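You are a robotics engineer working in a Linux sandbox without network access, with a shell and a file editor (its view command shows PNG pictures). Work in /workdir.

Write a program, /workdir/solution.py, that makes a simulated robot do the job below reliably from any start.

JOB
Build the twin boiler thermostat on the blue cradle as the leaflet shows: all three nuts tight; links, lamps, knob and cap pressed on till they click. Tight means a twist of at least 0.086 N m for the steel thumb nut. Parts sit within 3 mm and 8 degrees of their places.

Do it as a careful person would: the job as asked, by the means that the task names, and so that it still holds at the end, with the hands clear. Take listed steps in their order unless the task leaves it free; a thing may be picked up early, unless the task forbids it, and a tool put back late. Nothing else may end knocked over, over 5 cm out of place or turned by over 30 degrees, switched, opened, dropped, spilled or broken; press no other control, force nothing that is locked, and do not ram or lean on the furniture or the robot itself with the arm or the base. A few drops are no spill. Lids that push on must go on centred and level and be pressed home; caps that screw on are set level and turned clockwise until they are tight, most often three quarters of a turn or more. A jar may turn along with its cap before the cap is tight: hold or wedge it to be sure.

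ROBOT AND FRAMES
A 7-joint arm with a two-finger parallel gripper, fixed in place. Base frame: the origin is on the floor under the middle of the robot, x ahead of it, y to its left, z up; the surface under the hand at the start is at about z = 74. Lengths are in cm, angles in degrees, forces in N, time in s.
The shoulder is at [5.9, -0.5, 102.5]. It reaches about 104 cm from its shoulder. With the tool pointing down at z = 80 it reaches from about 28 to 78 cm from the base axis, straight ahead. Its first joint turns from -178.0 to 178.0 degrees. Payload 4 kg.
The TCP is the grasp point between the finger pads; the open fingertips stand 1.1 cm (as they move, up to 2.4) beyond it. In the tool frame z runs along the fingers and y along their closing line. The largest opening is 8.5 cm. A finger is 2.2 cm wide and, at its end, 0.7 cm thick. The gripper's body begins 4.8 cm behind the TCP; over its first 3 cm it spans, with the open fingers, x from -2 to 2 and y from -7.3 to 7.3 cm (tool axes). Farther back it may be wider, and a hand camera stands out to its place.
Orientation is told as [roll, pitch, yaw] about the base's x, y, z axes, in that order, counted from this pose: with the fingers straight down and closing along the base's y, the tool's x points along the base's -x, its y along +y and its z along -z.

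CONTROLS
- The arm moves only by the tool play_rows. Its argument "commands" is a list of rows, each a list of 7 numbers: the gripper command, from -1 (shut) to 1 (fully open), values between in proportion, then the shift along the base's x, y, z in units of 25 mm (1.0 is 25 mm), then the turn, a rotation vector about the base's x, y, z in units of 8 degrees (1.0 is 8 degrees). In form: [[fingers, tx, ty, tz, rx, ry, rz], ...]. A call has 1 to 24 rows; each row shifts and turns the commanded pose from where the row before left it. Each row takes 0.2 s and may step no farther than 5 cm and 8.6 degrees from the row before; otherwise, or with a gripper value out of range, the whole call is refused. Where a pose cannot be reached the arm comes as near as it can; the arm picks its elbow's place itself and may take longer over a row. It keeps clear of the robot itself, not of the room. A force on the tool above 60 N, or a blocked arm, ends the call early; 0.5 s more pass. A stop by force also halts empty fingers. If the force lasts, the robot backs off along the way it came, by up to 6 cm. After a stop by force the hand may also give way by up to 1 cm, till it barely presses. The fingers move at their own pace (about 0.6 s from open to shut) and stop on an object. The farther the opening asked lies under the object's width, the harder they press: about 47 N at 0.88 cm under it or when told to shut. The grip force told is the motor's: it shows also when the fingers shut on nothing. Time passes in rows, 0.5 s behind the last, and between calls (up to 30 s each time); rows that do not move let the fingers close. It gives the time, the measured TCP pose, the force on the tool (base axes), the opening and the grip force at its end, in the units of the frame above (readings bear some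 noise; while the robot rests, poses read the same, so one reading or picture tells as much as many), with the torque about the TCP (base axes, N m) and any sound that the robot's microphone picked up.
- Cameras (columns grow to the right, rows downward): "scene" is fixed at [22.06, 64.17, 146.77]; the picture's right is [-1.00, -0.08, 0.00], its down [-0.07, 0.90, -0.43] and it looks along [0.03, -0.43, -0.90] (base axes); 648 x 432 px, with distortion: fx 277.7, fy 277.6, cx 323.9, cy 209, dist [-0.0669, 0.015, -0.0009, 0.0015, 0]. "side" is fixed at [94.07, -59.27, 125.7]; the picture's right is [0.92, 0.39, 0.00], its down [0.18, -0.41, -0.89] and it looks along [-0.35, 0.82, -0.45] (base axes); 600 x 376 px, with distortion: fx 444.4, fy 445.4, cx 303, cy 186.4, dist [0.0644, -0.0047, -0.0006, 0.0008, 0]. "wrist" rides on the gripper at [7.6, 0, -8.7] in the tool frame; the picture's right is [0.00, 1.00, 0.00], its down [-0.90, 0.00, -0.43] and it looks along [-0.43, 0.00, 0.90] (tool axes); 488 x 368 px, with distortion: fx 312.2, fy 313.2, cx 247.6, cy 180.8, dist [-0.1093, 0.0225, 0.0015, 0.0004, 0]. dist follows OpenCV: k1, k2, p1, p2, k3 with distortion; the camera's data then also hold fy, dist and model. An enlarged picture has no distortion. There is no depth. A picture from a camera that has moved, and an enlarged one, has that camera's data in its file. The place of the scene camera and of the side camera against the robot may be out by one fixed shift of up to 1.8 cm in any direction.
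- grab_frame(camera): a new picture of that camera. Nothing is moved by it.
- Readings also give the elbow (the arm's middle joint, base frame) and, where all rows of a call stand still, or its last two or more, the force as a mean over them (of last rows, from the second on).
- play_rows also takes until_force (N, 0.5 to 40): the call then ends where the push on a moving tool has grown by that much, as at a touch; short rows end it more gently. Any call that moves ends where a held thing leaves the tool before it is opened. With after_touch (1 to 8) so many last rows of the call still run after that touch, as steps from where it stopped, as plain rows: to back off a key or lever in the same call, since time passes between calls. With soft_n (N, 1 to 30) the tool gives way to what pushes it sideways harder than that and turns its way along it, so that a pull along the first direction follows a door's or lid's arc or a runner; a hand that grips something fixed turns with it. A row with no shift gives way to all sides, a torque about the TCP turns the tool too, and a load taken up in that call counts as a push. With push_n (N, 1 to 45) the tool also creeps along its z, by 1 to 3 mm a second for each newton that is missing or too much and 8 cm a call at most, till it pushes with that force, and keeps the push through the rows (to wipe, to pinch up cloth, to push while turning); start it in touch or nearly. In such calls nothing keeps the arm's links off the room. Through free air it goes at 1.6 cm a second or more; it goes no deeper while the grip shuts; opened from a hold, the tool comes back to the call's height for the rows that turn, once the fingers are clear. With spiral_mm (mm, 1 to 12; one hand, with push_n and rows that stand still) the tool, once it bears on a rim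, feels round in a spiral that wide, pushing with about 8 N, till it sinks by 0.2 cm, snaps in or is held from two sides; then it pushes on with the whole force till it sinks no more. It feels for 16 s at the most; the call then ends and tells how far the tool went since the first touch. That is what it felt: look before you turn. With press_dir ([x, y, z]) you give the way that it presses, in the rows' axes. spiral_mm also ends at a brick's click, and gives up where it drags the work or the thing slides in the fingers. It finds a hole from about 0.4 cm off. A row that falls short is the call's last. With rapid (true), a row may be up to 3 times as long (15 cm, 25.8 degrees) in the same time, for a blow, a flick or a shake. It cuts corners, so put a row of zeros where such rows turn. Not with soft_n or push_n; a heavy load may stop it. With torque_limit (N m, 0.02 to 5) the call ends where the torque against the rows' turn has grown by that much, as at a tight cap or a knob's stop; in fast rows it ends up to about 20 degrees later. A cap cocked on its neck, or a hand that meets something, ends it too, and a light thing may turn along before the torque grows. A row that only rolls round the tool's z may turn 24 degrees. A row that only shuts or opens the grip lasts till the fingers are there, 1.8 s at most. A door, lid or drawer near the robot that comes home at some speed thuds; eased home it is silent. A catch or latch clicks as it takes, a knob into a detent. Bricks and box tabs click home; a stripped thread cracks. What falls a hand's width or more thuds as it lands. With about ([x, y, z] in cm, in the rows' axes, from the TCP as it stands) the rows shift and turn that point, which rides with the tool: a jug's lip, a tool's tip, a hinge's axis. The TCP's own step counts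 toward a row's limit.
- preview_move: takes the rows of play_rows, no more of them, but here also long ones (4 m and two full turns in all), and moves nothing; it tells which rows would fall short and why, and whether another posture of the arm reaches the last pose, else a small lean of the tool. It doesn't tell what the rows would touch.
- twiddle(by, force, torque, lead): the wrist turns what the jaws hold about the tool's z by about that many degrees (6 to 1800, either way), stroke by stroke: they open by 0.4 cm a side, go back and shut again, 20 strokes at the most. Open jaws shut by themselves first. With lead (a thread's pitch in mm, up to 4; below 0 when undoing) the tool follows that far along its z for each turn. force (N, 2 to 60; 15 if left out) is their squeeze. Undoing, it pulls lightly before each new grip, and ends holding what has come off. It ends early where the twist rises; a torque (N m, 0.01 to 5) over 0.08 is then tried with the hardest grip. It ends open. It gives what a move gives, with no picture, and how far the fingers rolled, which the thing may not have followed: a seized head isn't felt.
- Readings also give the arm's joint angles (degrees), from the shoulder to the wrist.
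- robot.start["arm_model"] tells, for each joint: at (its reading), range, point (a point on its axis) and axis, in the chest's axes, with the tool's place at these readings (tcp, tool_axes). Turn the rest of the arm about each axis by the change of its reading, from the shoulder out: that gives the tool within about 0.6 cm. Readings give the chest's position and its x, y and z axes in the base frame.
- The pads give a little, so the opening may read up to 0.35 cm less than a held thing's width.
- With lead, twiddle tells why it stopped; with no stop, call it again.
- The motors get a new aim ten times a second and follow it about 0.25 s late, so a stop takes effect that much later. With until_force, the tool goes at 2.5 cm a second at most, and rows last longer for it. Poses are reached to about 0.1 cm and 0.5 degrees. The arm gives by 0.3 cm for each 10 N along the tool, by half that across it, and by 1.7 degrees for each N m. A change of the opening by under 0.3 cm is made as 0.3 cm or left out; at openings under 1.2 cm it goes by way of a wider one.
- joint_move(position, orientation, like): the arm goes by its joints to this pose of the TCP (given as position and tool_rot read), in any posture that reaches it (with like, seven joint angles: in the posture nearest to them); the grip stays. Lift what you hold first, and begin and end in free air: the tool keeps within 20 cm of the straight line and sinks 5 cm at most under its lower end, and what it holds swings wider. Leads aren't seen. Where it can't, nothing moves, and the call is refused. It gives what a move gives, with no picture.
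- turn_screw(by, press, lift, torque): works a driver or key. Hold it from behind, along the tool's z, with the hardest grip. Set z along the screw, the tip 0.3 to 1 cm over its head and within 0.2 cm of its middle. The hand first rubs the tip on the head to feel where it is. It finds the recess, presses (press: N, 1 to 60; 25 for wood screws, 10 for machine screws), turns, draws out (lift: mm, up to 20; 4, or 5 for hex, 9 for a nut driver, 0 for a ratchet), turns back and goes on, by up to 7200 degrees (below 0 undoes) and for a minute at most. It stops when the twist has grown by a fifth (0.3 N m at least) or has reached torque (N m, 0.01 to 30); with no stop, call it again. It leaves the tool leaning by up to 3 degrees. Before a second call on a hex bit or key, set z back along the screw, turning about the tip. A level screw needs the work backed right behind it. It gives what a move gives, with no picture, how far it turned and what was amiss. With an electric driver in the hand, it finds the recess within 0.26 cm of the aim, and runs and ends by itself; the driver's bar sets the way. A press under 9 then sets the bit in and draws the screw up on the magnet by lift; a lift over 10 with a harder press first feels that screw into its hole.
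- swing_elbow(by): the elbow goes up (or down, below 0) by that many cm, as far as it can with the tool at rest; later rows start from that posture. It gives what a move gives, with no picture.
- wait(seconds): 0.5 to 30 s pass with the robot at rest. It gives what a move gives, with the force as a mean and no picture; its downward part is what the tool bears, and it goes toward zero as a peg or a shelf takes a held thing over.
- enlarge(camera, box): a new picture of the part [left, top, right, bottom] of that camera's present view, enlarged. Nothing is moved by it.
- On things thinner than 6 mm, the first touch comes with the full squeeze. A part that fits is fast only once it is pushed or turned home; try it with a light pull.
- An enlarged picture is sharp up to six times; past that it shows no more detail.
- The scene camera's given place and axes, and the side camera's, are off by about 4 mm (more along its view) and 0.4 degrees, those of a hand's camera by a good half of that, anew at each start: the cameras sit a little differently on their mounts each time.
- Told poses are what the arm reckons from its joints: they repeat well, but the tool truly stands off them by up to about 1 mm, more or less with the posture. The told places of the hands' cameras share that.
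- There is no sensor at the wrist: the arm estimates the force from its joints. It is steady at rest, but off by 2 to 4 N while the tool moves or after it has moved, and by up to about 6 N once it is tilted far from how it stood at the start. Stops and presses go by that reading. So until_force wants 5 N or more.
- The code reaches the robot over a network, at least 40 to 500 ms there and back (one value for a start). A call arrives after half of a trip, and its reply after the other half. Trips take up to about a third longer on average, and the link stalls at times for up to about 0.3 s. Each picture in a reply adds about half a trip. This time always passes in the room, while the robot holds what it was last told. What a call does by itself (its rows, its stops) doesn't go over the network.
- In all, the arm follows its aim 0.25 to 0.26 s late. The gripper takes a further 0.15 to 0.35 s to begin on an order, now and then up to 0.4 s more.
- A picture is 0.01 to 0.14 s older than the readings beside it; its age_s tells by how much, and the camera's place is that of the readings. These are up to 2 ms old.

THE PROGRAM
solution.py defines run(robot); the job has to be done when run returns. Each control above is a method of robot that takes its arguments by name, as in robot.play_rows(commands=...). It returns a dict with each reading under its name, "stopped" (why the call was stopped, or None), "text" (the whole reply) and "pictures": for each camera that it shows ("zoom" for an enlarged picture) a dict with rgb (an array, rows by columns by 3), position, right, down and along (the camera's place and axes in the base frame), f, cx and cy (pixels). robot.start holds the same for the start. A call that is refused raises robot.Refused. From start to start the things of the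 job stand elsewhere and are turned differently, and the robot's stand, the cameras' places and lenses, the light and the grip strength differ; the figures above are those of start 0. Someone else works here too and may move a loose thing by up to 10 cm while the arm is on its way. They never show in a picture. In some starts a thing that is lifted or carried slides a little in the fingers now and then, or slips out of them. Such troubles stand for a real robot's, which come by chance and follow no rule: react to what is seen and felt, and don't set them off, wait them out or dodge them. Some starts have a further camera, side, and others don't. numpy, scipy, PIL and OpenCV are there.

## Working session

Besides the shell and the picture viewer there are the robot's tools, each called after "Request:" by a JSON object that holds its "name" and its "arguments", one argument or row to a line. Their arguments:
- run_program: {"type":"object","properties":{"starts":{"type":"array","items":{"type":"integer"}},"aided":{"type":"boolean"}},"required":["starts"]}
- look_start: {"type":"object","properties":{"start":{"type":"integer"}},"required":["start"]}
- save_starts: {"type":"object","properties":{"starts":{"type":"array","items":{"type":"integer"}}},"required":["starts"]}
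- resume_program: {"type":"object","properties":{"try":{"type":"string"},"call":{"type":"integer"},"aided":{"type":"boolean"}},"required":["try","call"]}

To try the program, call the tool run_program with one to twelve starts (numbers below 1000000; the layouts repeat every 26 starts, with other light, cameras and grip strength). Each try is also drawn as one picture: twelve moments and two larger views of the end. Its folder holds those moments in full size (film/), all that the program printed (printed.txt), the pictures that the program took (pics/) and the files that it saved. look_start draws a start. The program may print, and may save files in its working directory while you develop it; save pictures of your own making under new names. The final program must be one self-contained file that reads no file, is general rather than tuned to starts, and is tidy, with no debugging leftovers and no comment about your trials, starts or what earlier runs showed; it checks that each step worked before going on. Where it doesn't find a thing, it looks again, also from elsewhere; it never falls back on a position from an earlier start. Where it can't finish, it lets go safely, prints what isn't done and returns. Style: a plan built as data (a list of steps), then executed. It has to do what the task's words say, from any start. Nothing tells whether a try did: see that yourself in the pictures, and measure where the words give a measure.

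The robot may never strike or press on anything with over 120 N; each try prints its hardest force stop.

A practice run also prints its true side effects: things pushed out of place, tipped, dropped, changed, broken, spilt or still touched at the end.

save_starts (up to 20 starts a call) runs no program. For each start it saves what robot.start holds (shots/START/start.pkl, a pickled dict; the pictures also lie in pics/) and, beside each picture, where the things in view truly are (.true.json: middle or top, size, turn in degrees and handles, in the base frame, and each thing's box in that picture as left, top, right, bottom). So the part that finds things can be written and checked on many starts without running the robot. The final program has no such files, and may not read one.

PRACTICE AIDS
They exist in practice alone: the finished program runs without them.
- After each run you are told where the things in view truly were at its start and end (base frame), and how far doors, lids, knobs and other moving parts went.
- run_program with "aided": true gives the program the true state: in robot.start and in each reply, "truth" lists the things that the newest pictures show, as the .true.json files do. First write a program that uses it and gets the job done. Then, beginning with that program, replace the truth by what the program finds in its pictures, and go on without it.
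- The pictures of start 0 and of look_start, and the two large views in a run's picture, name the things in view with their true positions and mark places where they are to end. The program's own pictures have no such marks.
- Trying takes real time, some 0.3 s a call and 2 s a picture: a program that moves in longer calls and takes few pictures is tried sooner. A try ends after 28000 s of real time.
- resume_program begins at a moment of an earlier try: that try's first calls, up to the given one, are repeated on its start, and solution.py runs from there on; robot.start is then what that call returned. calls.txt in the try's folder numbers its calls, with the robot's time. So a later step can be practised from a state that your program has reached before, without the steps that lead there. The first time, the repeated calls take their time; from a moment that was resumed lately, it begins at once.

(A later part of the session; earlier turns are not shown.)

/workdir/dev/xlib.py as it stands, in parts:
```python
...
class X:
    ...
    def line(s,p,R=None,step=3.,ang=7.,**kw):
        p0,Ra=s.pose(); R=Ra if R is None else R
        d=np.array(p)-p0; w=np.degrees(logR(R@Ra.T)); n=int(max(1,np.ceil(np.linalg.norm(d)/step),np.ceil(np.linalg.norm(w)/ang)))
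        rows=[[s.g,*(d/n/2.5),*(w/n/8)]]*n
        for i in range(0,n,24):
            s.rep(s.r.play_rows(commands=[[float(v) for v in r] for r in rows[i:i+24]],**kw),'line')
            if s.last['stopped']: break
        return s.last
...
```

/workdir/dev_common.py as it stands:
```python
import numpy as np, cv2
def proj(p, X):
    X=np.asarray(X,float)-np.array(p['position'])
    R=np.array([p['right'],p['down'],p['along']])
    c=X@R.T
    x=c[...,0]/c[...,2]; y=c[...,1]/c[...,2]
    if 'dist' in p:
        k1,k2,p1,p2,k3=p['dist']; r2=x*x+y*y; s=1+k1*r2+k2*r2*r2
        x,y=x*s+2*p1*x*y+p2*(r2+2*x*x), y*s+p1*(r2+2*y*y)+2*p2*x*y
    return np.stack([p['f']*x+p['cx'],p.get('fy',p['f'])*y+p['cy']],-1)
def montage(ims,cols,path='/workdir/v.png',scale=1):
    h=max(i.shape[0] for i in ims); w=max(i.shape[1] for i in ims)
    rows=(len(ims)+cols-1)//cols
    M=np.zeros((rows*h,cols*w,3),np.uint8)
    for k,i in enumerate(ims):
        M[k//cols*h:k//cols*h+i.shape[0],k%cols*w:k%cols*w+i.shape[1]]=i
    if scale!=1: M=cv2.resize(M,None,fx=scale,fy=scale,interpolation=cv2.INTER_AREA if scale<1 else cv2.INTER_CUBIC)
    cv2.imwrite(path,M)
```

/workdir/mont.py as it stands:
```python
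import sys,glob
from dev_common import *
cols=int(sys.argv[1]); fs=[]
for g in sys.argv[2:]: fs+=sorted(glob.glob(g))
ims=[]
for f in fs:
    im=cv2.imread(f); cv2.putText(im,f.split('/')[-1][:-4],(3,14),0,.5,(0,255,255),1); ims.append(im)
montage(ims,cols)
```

View /workdir/v2.png

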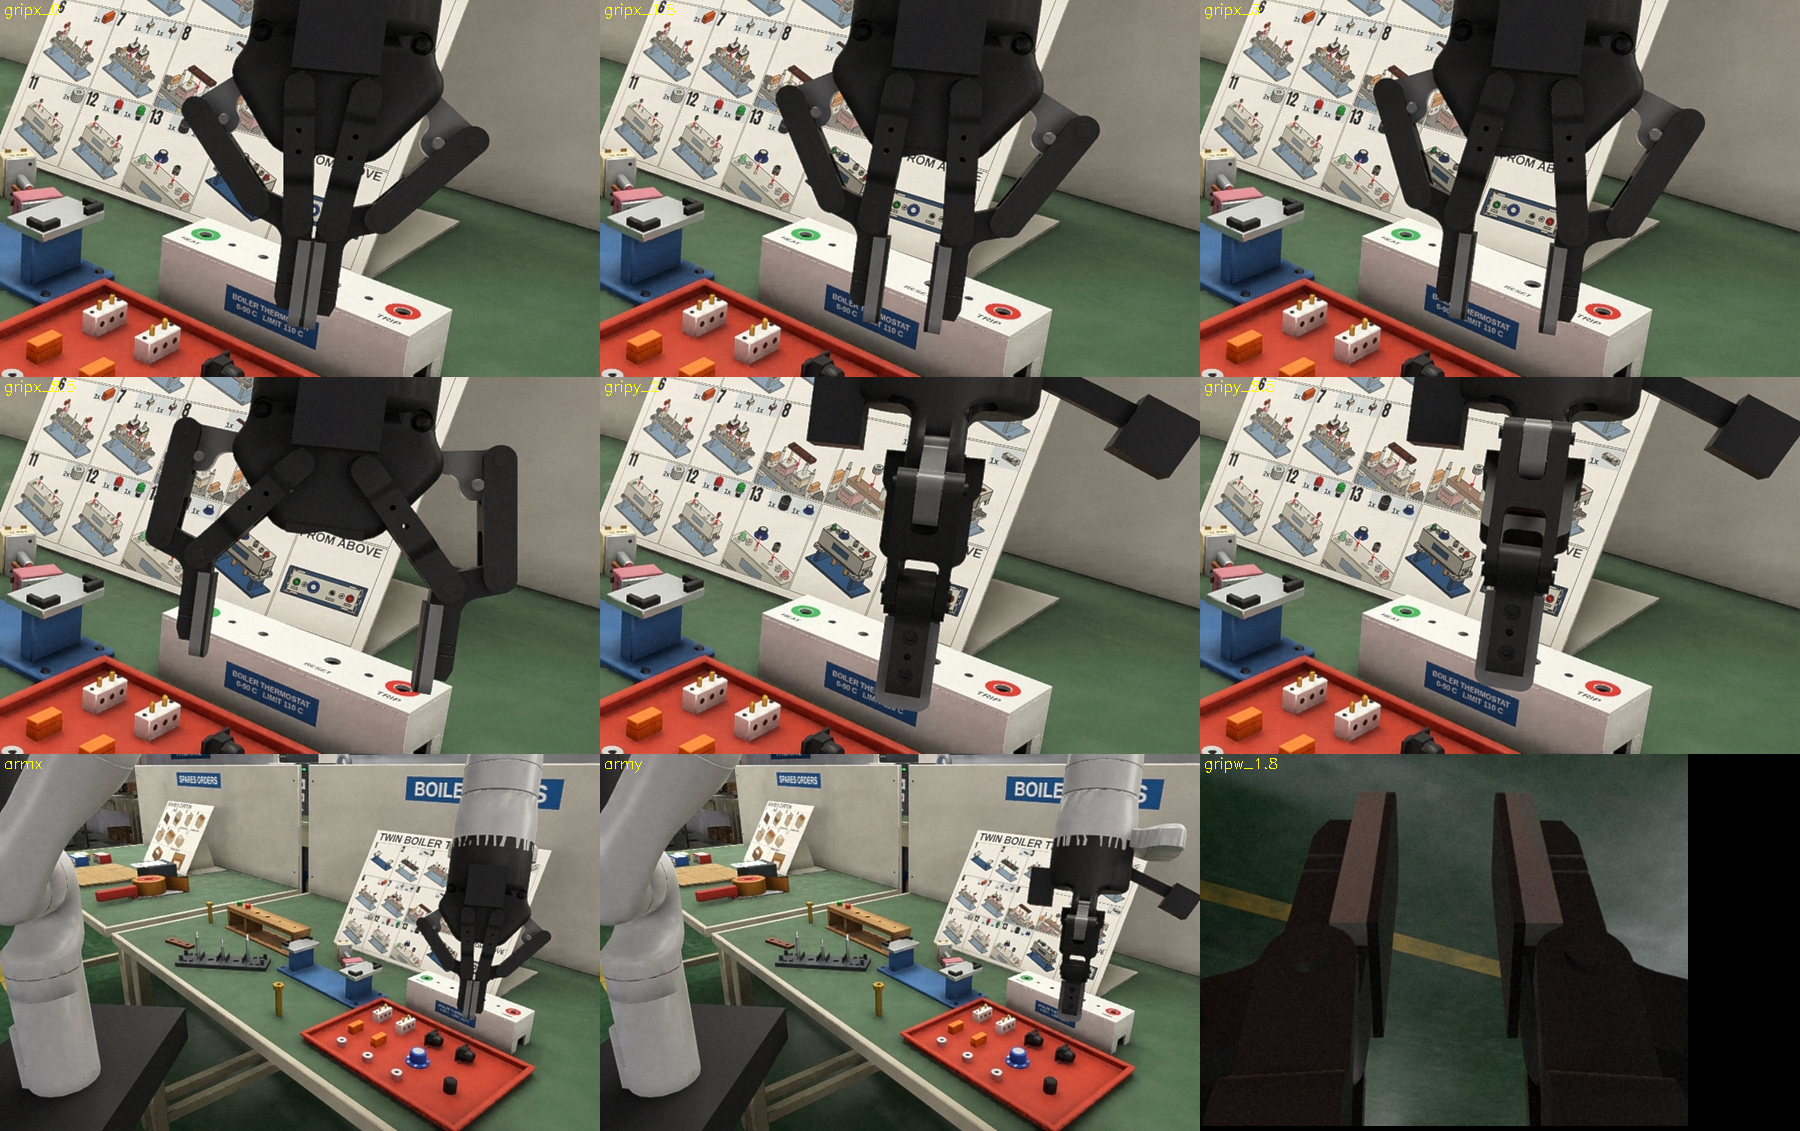

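View /workdir/v.png

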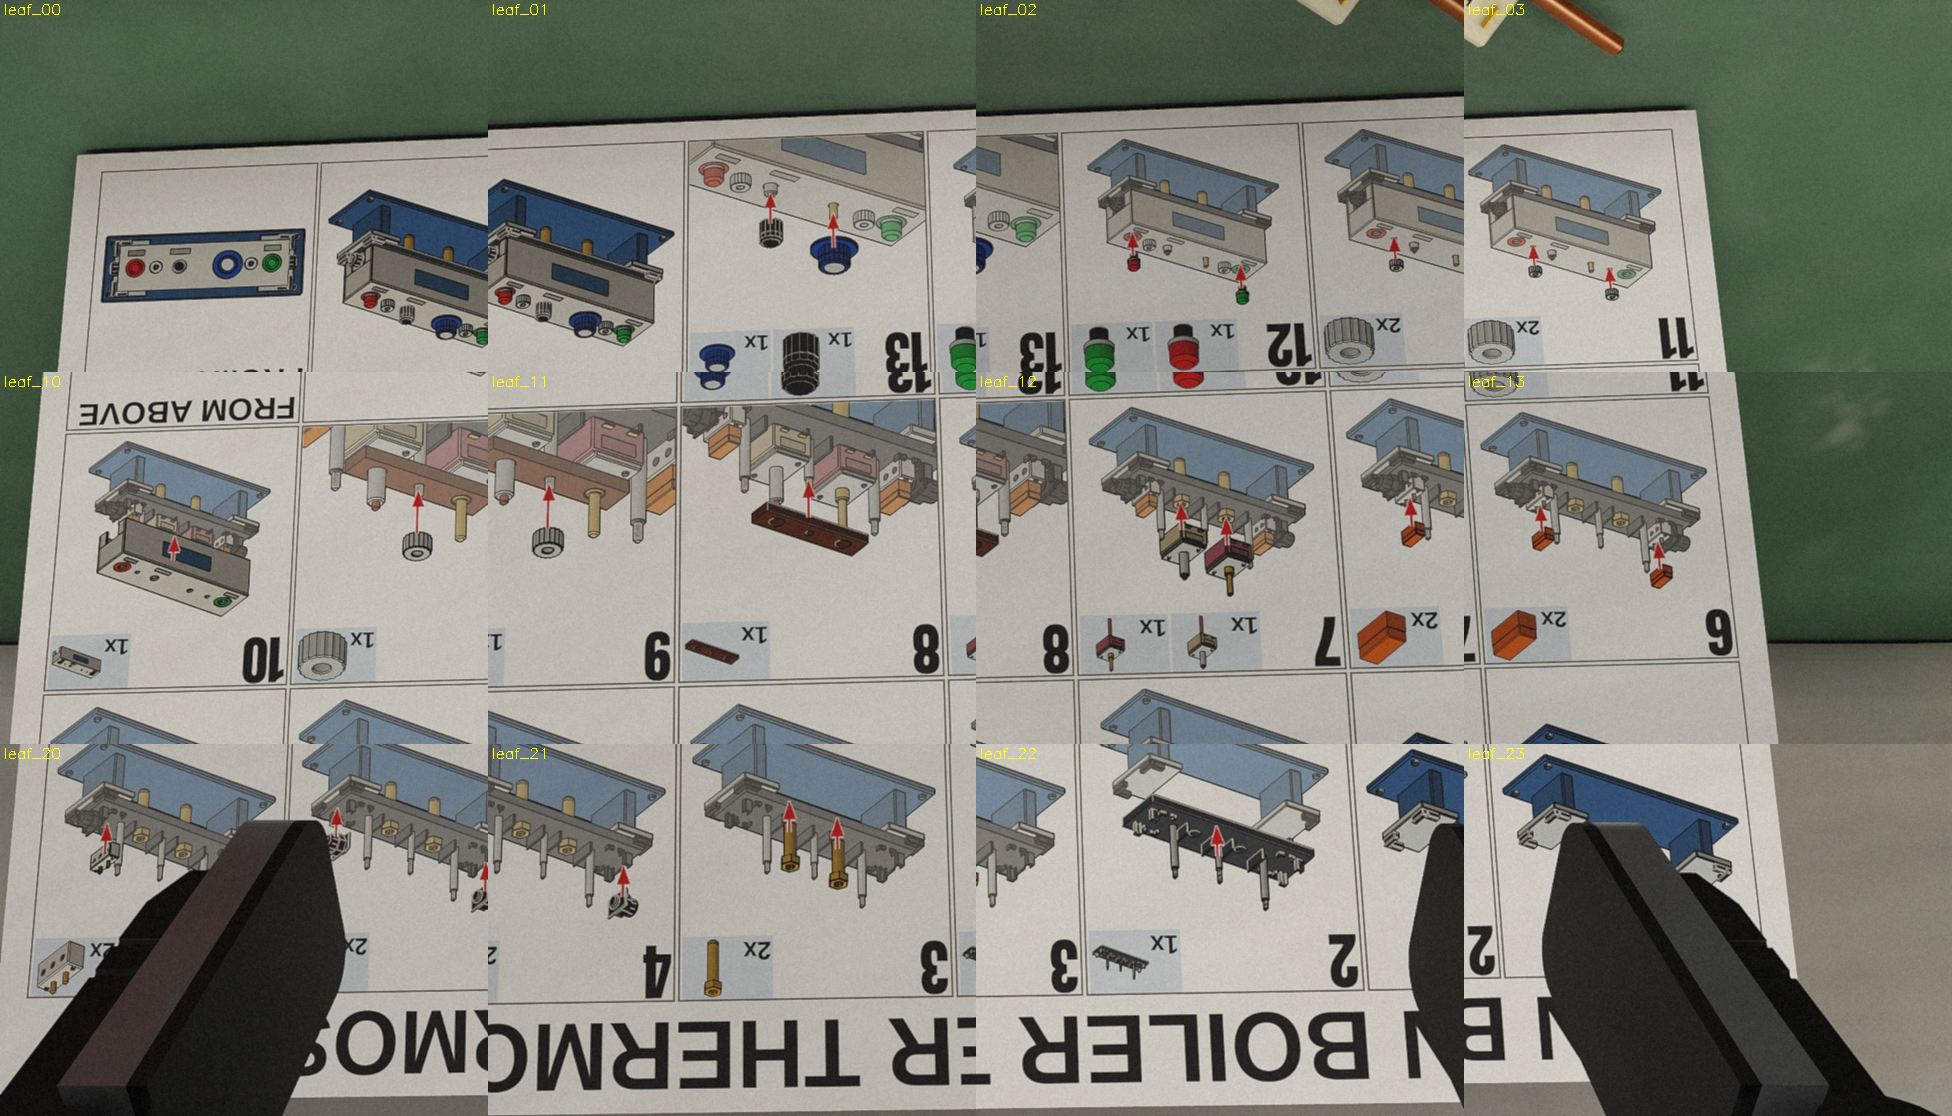

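```bash
cd /workdir; cat >> dev_common.py <<'EOF'
import pickle
from scipy.spatial.transform import Rotation as Rot
def load(f): return pickle.load(open(f if f.endswith('.pkl') else f+'.pkl','rb'))
def rectify(p,O,ea,eb,ra,rb,s=40,grid=1.,gain=1.,lab=1):
    a,b=np.meshgrid(np.arange(ra[0],ra[1],1/s),np.arange(rb[1],rb[0],-1/s))
    X=np.array(O)+a[...,None]*np.array(ea)+b[...,None]*np.array(eb)
    uv=proj(p,X).astype(np.float32)
    im=cv2.remap(p['rgb'][...,::-1].copy(),uv[...,0],uv[...,1],cv2.INTER_CUBIC)
    im=(255*(im/255.)**(1/gain)).astype(np.uint8); o=im.copy()
    for k in np.arange(np.ceil(ra[0]/grid)*grid,ra[1],grid):
        x=int(round((k-ra[0])*s)); cv2.line(o,(x,0),(x,im.shape[0]),(255,255,0),1)
    for k in np.arange(np.ceil(rb[0]/grid)*grid,rb[1],grid):
        y=int(round((rb[1]-k)*s)); cv2.line(o,(0,y),(im.shape[1],y),(255,255,0),1)
    im=cv2.addWeighted(im,.7,o,.3,0)
    for k in np.arange(np.ceil(ra[0]/lab)*lab,ra[1],lab): cv2.putText(im,'%g'%k,(int((k-ra[0])*s)+1,11),0,.38,(0,255,255),1)
    for k in np.arange(np.ceil(rb[0]/lab)*lab,rb[1],lab): cv2.putText(im,'%g'%k,(1,int((rb[1]-k)*s)-1),0,.38,(0,255,255),1)
    return im
def toolR(p): return Rot.from_euler('xyz',p['rot'],degrees=True).as_matrix()@np.diag([-1.,1,-1])
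EOF
python3 -c "
from dev_common import *
R='runs/007_start2/'
ims=[]
for n in ('gripx_1.8','gripx_8.5'):
    p=load(R+n); T=toolR(p); ims.append(rectify(p,p['tcp'],T[:,1],-T[:,2],(-9,9),(-4,14),32,gain=2))
p=load(R+'gripy_2'); T=toolR(p); ims.append(rectify(p,p['tcp'],T[:,0],-T[:,2],(-7,12),(-4,14),32,gain=2))
p=load(R+'army'); T=toolR(p); ims.append(rectify(p,p['tcp'],T[:,0],-T[:,2],(-12,14),(-4,32),16,gain=1.5,lab=2,grid=2))
p=load(R+'armx'); T=toolR(p); ims.append(rectify(p,p['tcp'],T[:,1],-T[:,2],(-12,14),(-4,32),16,gain=1.5,lab=2,grid=2))
montage(ims,3)
"
```

```text
(no output)
```

View /workdir/v.png

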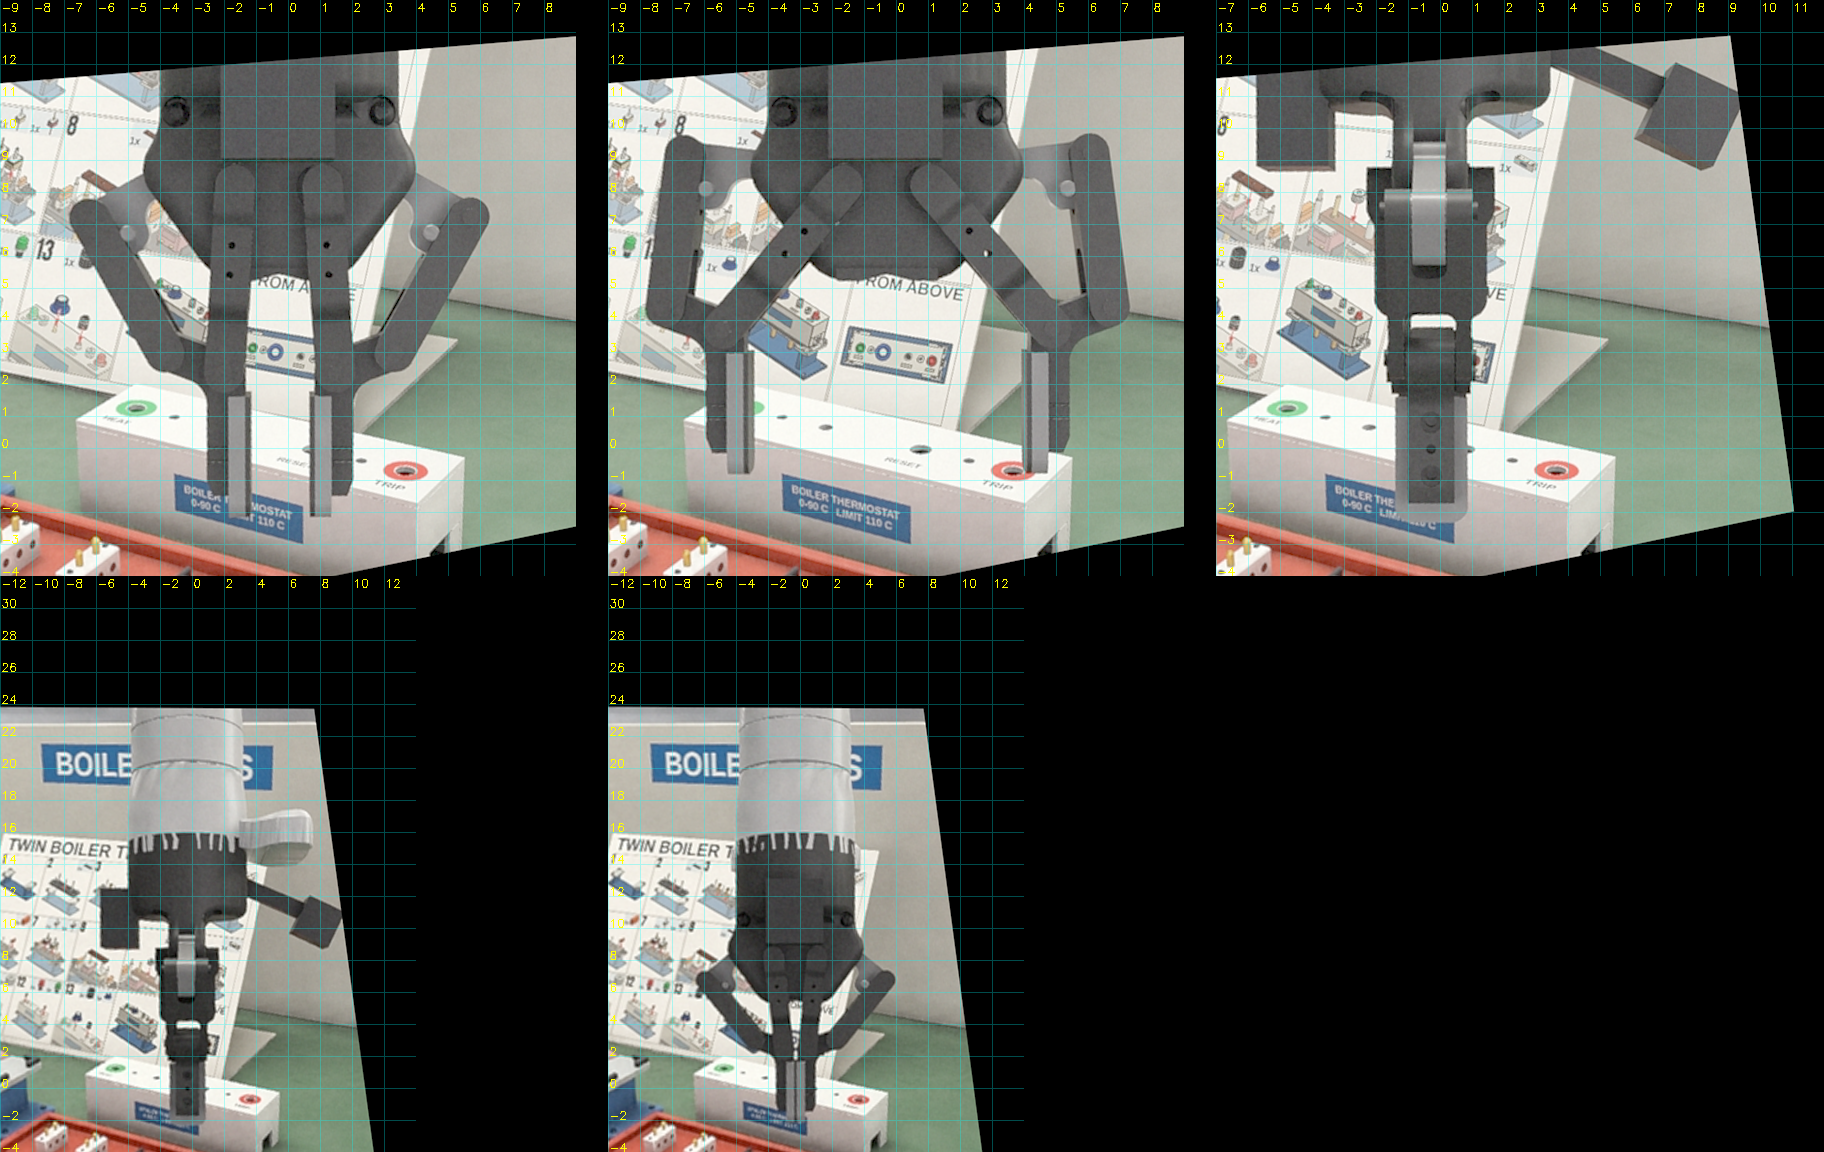

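```bash
cd /workdir
mkdir -p src; cat > src/a_geometry.py <<'EOF'
import itertools
from collections import namedtuple

import cv2
import numpy as np
from scipy.spatial import ConvexHull
from scipy.spatial.transform import Rotation

# ---------------------------------------------------------------------------------------------
# Poses (4 x 4 matrices, cm) and shapes (unions of convex solids)
# ---------------------------------------------------------------------------------------------
X, Y, Z = np.eye(3)


def unit(v):
    v = np.asarray(v, float)
    return v / np.maximum(np.linalg.norm(v, axis=-1, keepdims=True), 1e-12)


def norm(v):
    return float(np.linalg.norm(v))


def pose(rot=None, at=(0, 0, 0)):
    T = np.eye(4)
    T[:3, 3] = at
    if rot is not None:
        T[:3, :3] = rot
    return T


def shift(x=0.0, y=0.0, z=0.0):
    return pose(at=(x, y, z))


def turn(axis, degrees):
    return pose(cv2.Rodrigues(unit(axis) * np.radians(degrees))[0])


def inv(T):
    return pose(T[:3, :3].T, -T[:3, :3].T @ T[:3, 3])


def apply(T, points):
    return np.asarray(points) @ T[:3, :3].T + T[:3, 3]


def moved(T, by):
    return pose(T[:3, :3], T[:3, 3] + by)


def turn_between(A, B):
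    """The rotation vector (degrees, outer axes) that takes A's orientation to B's."""
    return Rotation.from_matrix(B[:3, :3] @ A[:3, :3].T).as_rotvec(degrees=True)


def spun(T, rotvec, about):
    """T turned by a rotation vector (degrees, outer axes) about a point."""
    R = cv2.Rodrigues(np.radians(np.asarray(rotvec, float)))[0]
    return pose(R @ T[:3, :3], R @ (T[:3, 3] - about) + about)


def swing(a, b):
    """The smallest rotation vector (degrees) that takes direction a to direction b."""
    axis = np.cross(a, b)
    if norm(axis) < 1e-6 and np.dot(a, b) < 0:
        axis = np.cross(a, X if abs(a[0]) < 0.9 else Y)
    return unit(axis) * angle(a, b)


def angle(a, b):
    return float(np.degrees(np.arccos(np.clip(np.dot(unit(a), unit(b)), -1, 1))))


def heading(v):
    return float(np.degrees(np.arctan2(v[1], v[0])))


def wrap(degrees, period=360.0):
    return (degrees + period / 2) % period - period / 2


class Solid:
    """A convex solid lofted through rings of points, each counter-clockwise about the loft."""

    def __init__(self, colour, rings):
        self.colour = colour
        self.rings = rings = np.asarray(rings, float)
        after = np.roll(rings, -1, axis=1)
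        sides = unit(np.cross((after - rings)[:-1] + (after - rings)[1:],
                              np.diff(rings + after, axis=0)))
        cap = np.broadcast_to(unit(np.cross(rings[0], after[0]).sum(0)), rings[:1].shape)
        faces = np.concatenate([-cap, sides, cap])
        self.edges = np.concatenate([
            np.stack([rings, after, faces[:-1], faces[1:]], 2).reshape(-1, 4, 3),
            np.stack([rings[:-1], rings[1:], np.roll(sides, 1, axis=1), sides], 2).reshape(-1, 4, 3)])
        self.points = rings.reshape(-1, 3)
        normals = np.concatenate([-cap[0, :1], cap[0, :1], sides.reshape(-1, 3)])
        self.planes = np.c_[normals, (normals @ self.points.T).max(1)]

    def placed(self, T):
        return Solid(self.colour, apply(T, self.rings))


def block(colour, xs, ys, zs, bevel=0.0):
    """A box; a single number stands for a range that is symmetric about zero."""
    (x0, x1), (y0, y1), (z0, z1) = [sorted(r) if np.ndim(r) else (-r, r) for r in (xs, ys, zs)]

    def ring(z, inset, cut):
        a, b, c, d = x0 + inset, x1 - inset, y0 + inset, y1 - inset
        if not bevel:
            return [(a, c, z), (b, c, z), (b, d, z), (a, d, z)]
        return [(a + cut, c, z), (b - cut, c, z), (b, c + cut, z), (b, d - cut, z),
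                (b - cut, d, z), (a + cut, d, z), (a, d - cut, z), (a, c + cut, z)]

    if not bevel:
        return Solid(colour, [ring(z0, 0, 0), ring(z1, 0, 0)])
    return Solid(colour, [ring(z0, bevel, 0.002), ring(z0 + bevel, 0, bevel),
                          ring(z1 - bevel, 0, bevel), ring(z1, bevel, 0.002)])


def circle(radius, z, at=(0, 0), sides=20, phase=0.0):
    """A round outline, or with 12 sides or fewer a polygon with its corners on that radius."""
    t = np.arange(sides) * 2 * np.pi / sides + np.radians(phase)
    if sides > 12:
        radius = radius * (1 + (np.pi / sides) ** 2 / 3)
    return np.c_[at[0] + radius * np.cos(t), at[1] + radius * np.sin(t), np.full(sides, z)]


def rod(colour, profile, at=(0, 0), sides=20, phase=0.0):
    """A solid of revolution about z from (radius, z) pairs."""
    return Solid(colour, [circle(r, z, at, sides, phase) for r, z in profile])


def mark(outline, normal=Z):
    """The edges of a hole or a print on a face."""
    outline = np.asarray(outline, float)
    normals = np.broadcast_to(np.asarray(normal, float), outline.shape)
    return np.stack([outline, np.roll(outline, -1, axis=0), normals, normals], 1)


class Shape:
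    """Solids, with the edges that a camera can see and the planes that bound them."""

    def __init__(self, solids, marks=()):
        self.solids = list(solids)
        self.edges = np.concatenate([s.edges for s in self.solids] + list(marks))
        bend = (self.edges[:, 2] * self.edges[:, 3]).sum(1)
        self.sharp = (bend < np.cos(np.radians(35))) | (bend > 1 - 1e-9)
        self.planes = np.concatenate([s.planes for s in self.solids]).astype(np.float32)
        self.first_plane = np.cumsum([0] + [len(s.planes) for s in self.solids[:-1]])
        self.points = np.concatenate([s.points for s in self.solids])
        self.low, self.high = self.points.min(0), self.points.max(0)
        self.middle = (self.low + self.high) / 2
        self.radius = np.linalg.norm(self.points - self.middle, axis=1).max()

    def hides(self, T, points, eye, skin=0.02):
        """Which points are hidden from the eye by this shape at pose T."""
        back = inv(T)
        points, eye = apply(back, points), apply(back, eye)
        rays = eye - points
        share = np.clip(((self.middle - points) * rays).sum(1) / (rays * rays).sum(1), 0, 1)
        near = np.linalg.norm(points + share[:, None] * rays - self.middle, axis=1) < self.radius
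        hidden = np.zeros(len(points), bool)
        if near.any():
            room = self.planes[:, 3:] - skin - self.planes[:, :3] @ points[near].T.astype(np.float32)
            rate = self.planes[:, :3] @ rays[near].T.astype(np.float32)
            cross = room / np.where(rate == 0, 1e-9, rate)
            enter = np.maximum.reduceat(np.where(rate < 0, cross, 0), self.first_plane)
            leave = np.minimum.reduceat(np.where(rate >= 0, cross, 1), self.first_plane)
            hidden[near] = (np.maximum(enter, 0) < np.minimum(leave, 1)).any(0)
        return hidden

    def distance(self, points):
        """The distance of points (own frame) from the surface; near corners it comes out less."""
        beyond = self.planes[:, :3] @ points.T.astype(np.float32) - self.planes[:, 3:]
        return np.maximum.reduceat(beyond, self.first_plane).min(0)
EOF
cat > /tmp/chk.py <<'EOF'
from dev_common import *
for s in (0,1,5,9,17,23):
    d=pickle.load(open(f'shots/{s}/start.pkl','rb')); p=d['pictures']['wrist']
    C=np.array(d['chest axes']).T; T=C@np.array(d['arm_model']['tool_axes']).T
    print(s,np.round(T.T@(p['position']-d['position']),2),np.round(T.T@p['along'],4),np.round(T.T@p['right'],4),p['cx'],p['cy'],p['dist'],d['chest position'],d['arm_model']['point'][0])
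R='runs/006_start2/'
A=np.array
def ax(d): return A([np.cos(np.radians(d)),np.sin(np.radians(d)),0])
ims=[]
for n,z in (('plate_0_3',74.8),('plate_0_2',74.8)):
    ims.append(rectify(load(R+n),[18.1,42.8,z],ax(-3),ax(87),(4.5,10.5) if n[-1]=='3' else (-1,5),(-3.1,3.1),90,.5,2))
ims.append(rectify(load('runs/005_start2/cradle_-135_0'),[42,36,81],ax(-45),ax(45),(-13,13),(-6,6),46,1,1.5)[:, :540])
ims.append(rectify(load(R+'plate_4_3'),[18.1,42.8,74.8],ax(-3),[0,0,1],(4.5,10.5),(-3.1,3.1),90,.5,2.5))
ims.append(rectify(load(R+'plate_4'),[18.1,42.8,74.],ax(-3),[0,0,1],(-1,9),(-1,9),54,.5,2))
ims.append(rectify(load('runs/005_start2/cradle_-135_0'),[42,36,81],ax(-45),ax(45),(-13,13),(-6,6),46,1,1.5)[:, -540:])
montage(ims,3)
EOF
PYTHONPATH=. python3 /tmp/chk.py
```

```text
Traceback (most recent call last):
  File "/tmp/chk.py", line 1, in <module>
    from dev_common import *
  File "/workdir/dev_common.py", line 1, in <module>
    import numpy as np, cv2
ModuleNotFoundError: No module named 'cv2'
```

View /workdir/v.png

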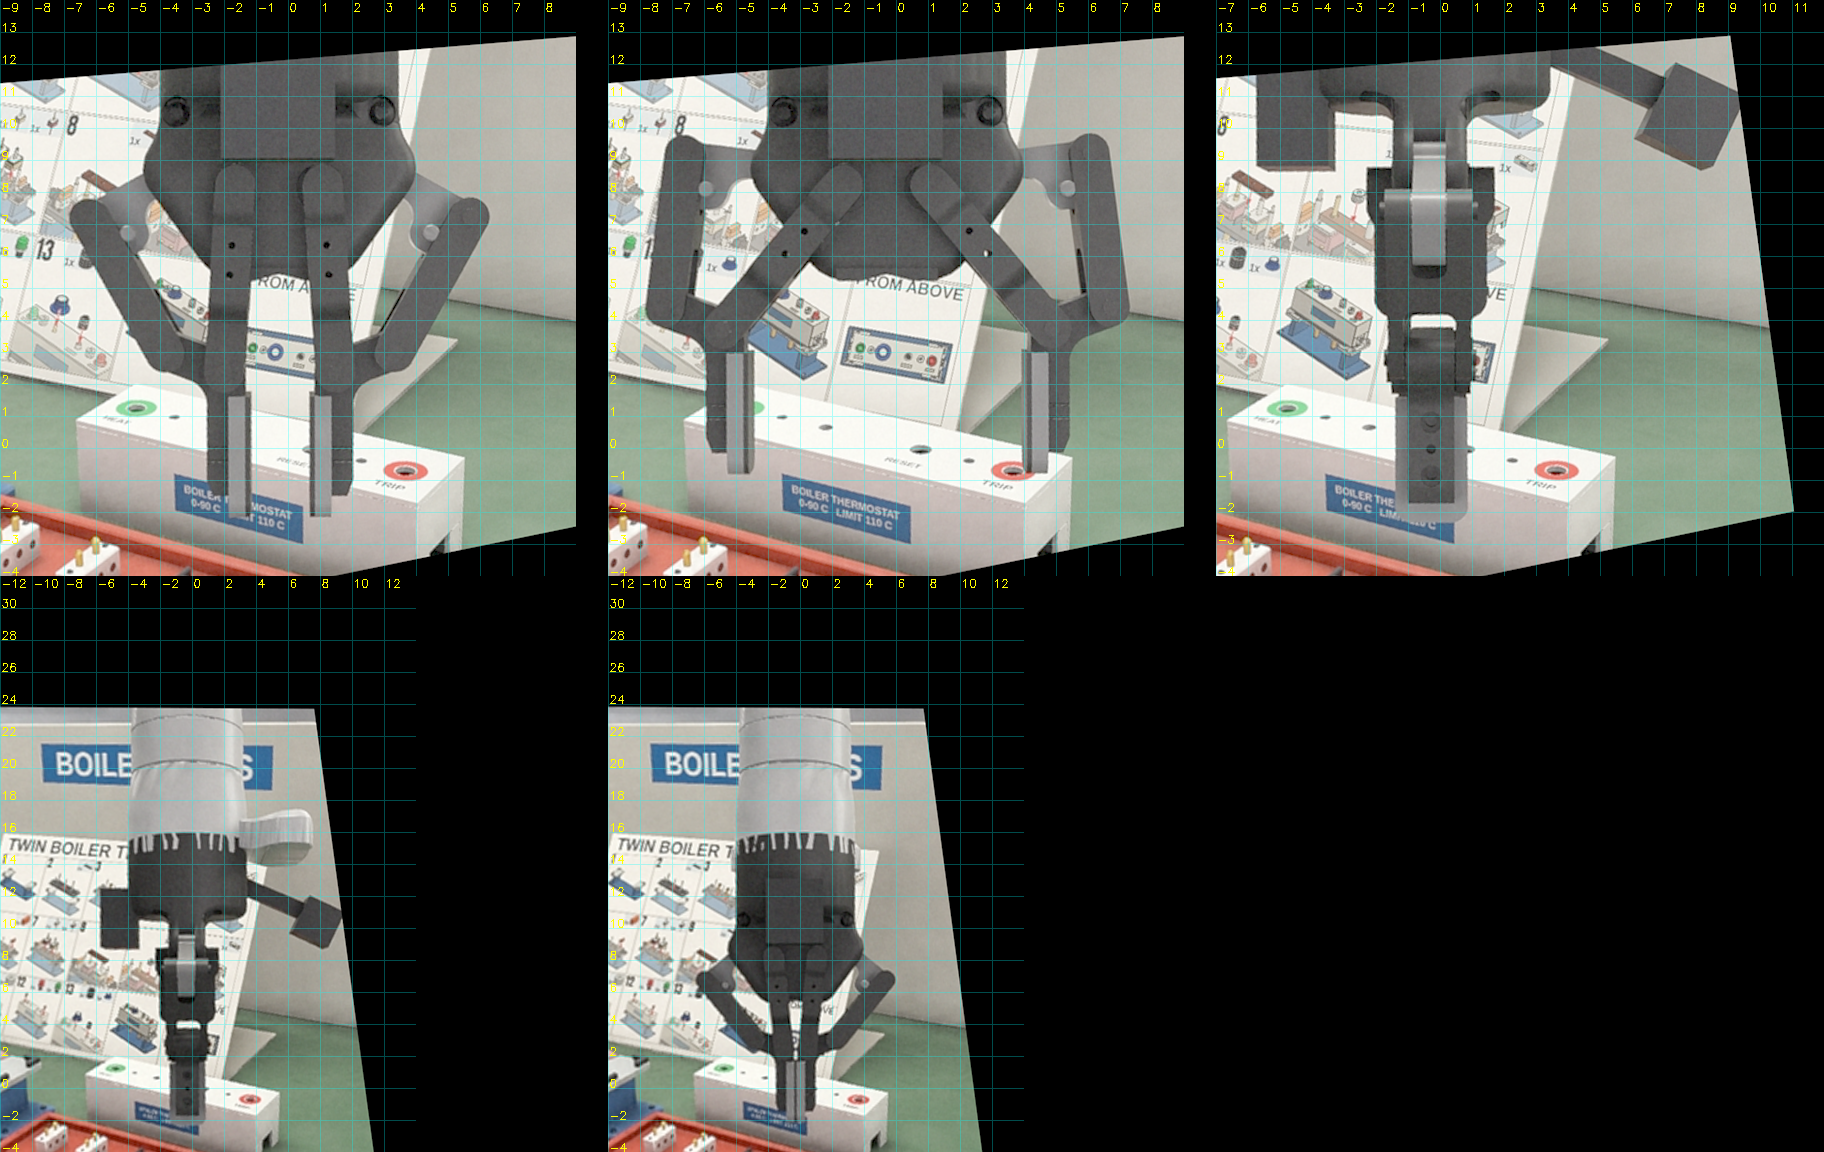

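```bash
cd /workdir; echo $PYTHONPATH; cp /tmp/chk.py t.py; python3 t.py
```

```text
0 [ 7.54  0.02 -8.8 ] [-4.298e-01 -2.000e-04  9.029e-01] [3.e-04 1.e+00 1.e-04] 247.6 180.8 [-0.1093  0.0225  0.0015  0.0004  0.    ] [-0.01, 0.01, 102.51] [6.0, 0.0, -12.84]
1 [ 7.57  0.01 -8.79] [-4.303e-01 -6.000e-04  9.027e-01] [-2.1e-03  1.0e+00 -3.0e-04] 247.6 180.8 [-0.1093  0.0225  0.0015  0.0004  0.    ] [0.02, -0.02, 102.48] [6.0, 0.0, -12.84]
5 [ 7.57  0.02 -8.8 ] [-4.303e-01  5.000e-04  9.027e-01] [-5.e-04  1.e+00 -8.e-04] 247.6 180.8 [-0.1093  0.0225  0.0015  0.0004  0.    ] [-0.01, 0.01, 102.49] [6.0, 0.0, -12.84]
9 [ 7.56  0.02 -8.76] [-4.302e-01 -9.000e-04  9.028e-01] [-2.e-03  1.e+00  1.e-04] 247.6 180.8 [-0.1093  0.0225  0.0015  0.0004  0.    ] [-0.0, 0.01, 102.48] [6.0, 0.0, -12.84]
17 [ 7.59  0.01 -8.77] [-4.314e-01 -7.000e-04  9.022e-01] [-1.4e-03  1.0e+00  1.0e-04] 247.6 180.8 [-0.1093  0.0225  0.0015  0.0004  0.    ] [0.01, -0.02, 102.48] [6.0, 0.0, -12.84]
23 [ 7.57  0.01 -8.8 ] [-0.4297 -0.0015  0.9029] [-4.0e-04  1.0e+00  1.5e-03] 247.6 180.8 [-0.1093  0.0225  0.0015  0.0004  0.    ] [-0.02, 0.0, 102.47] [6.0, 0.0, -12.84]
```

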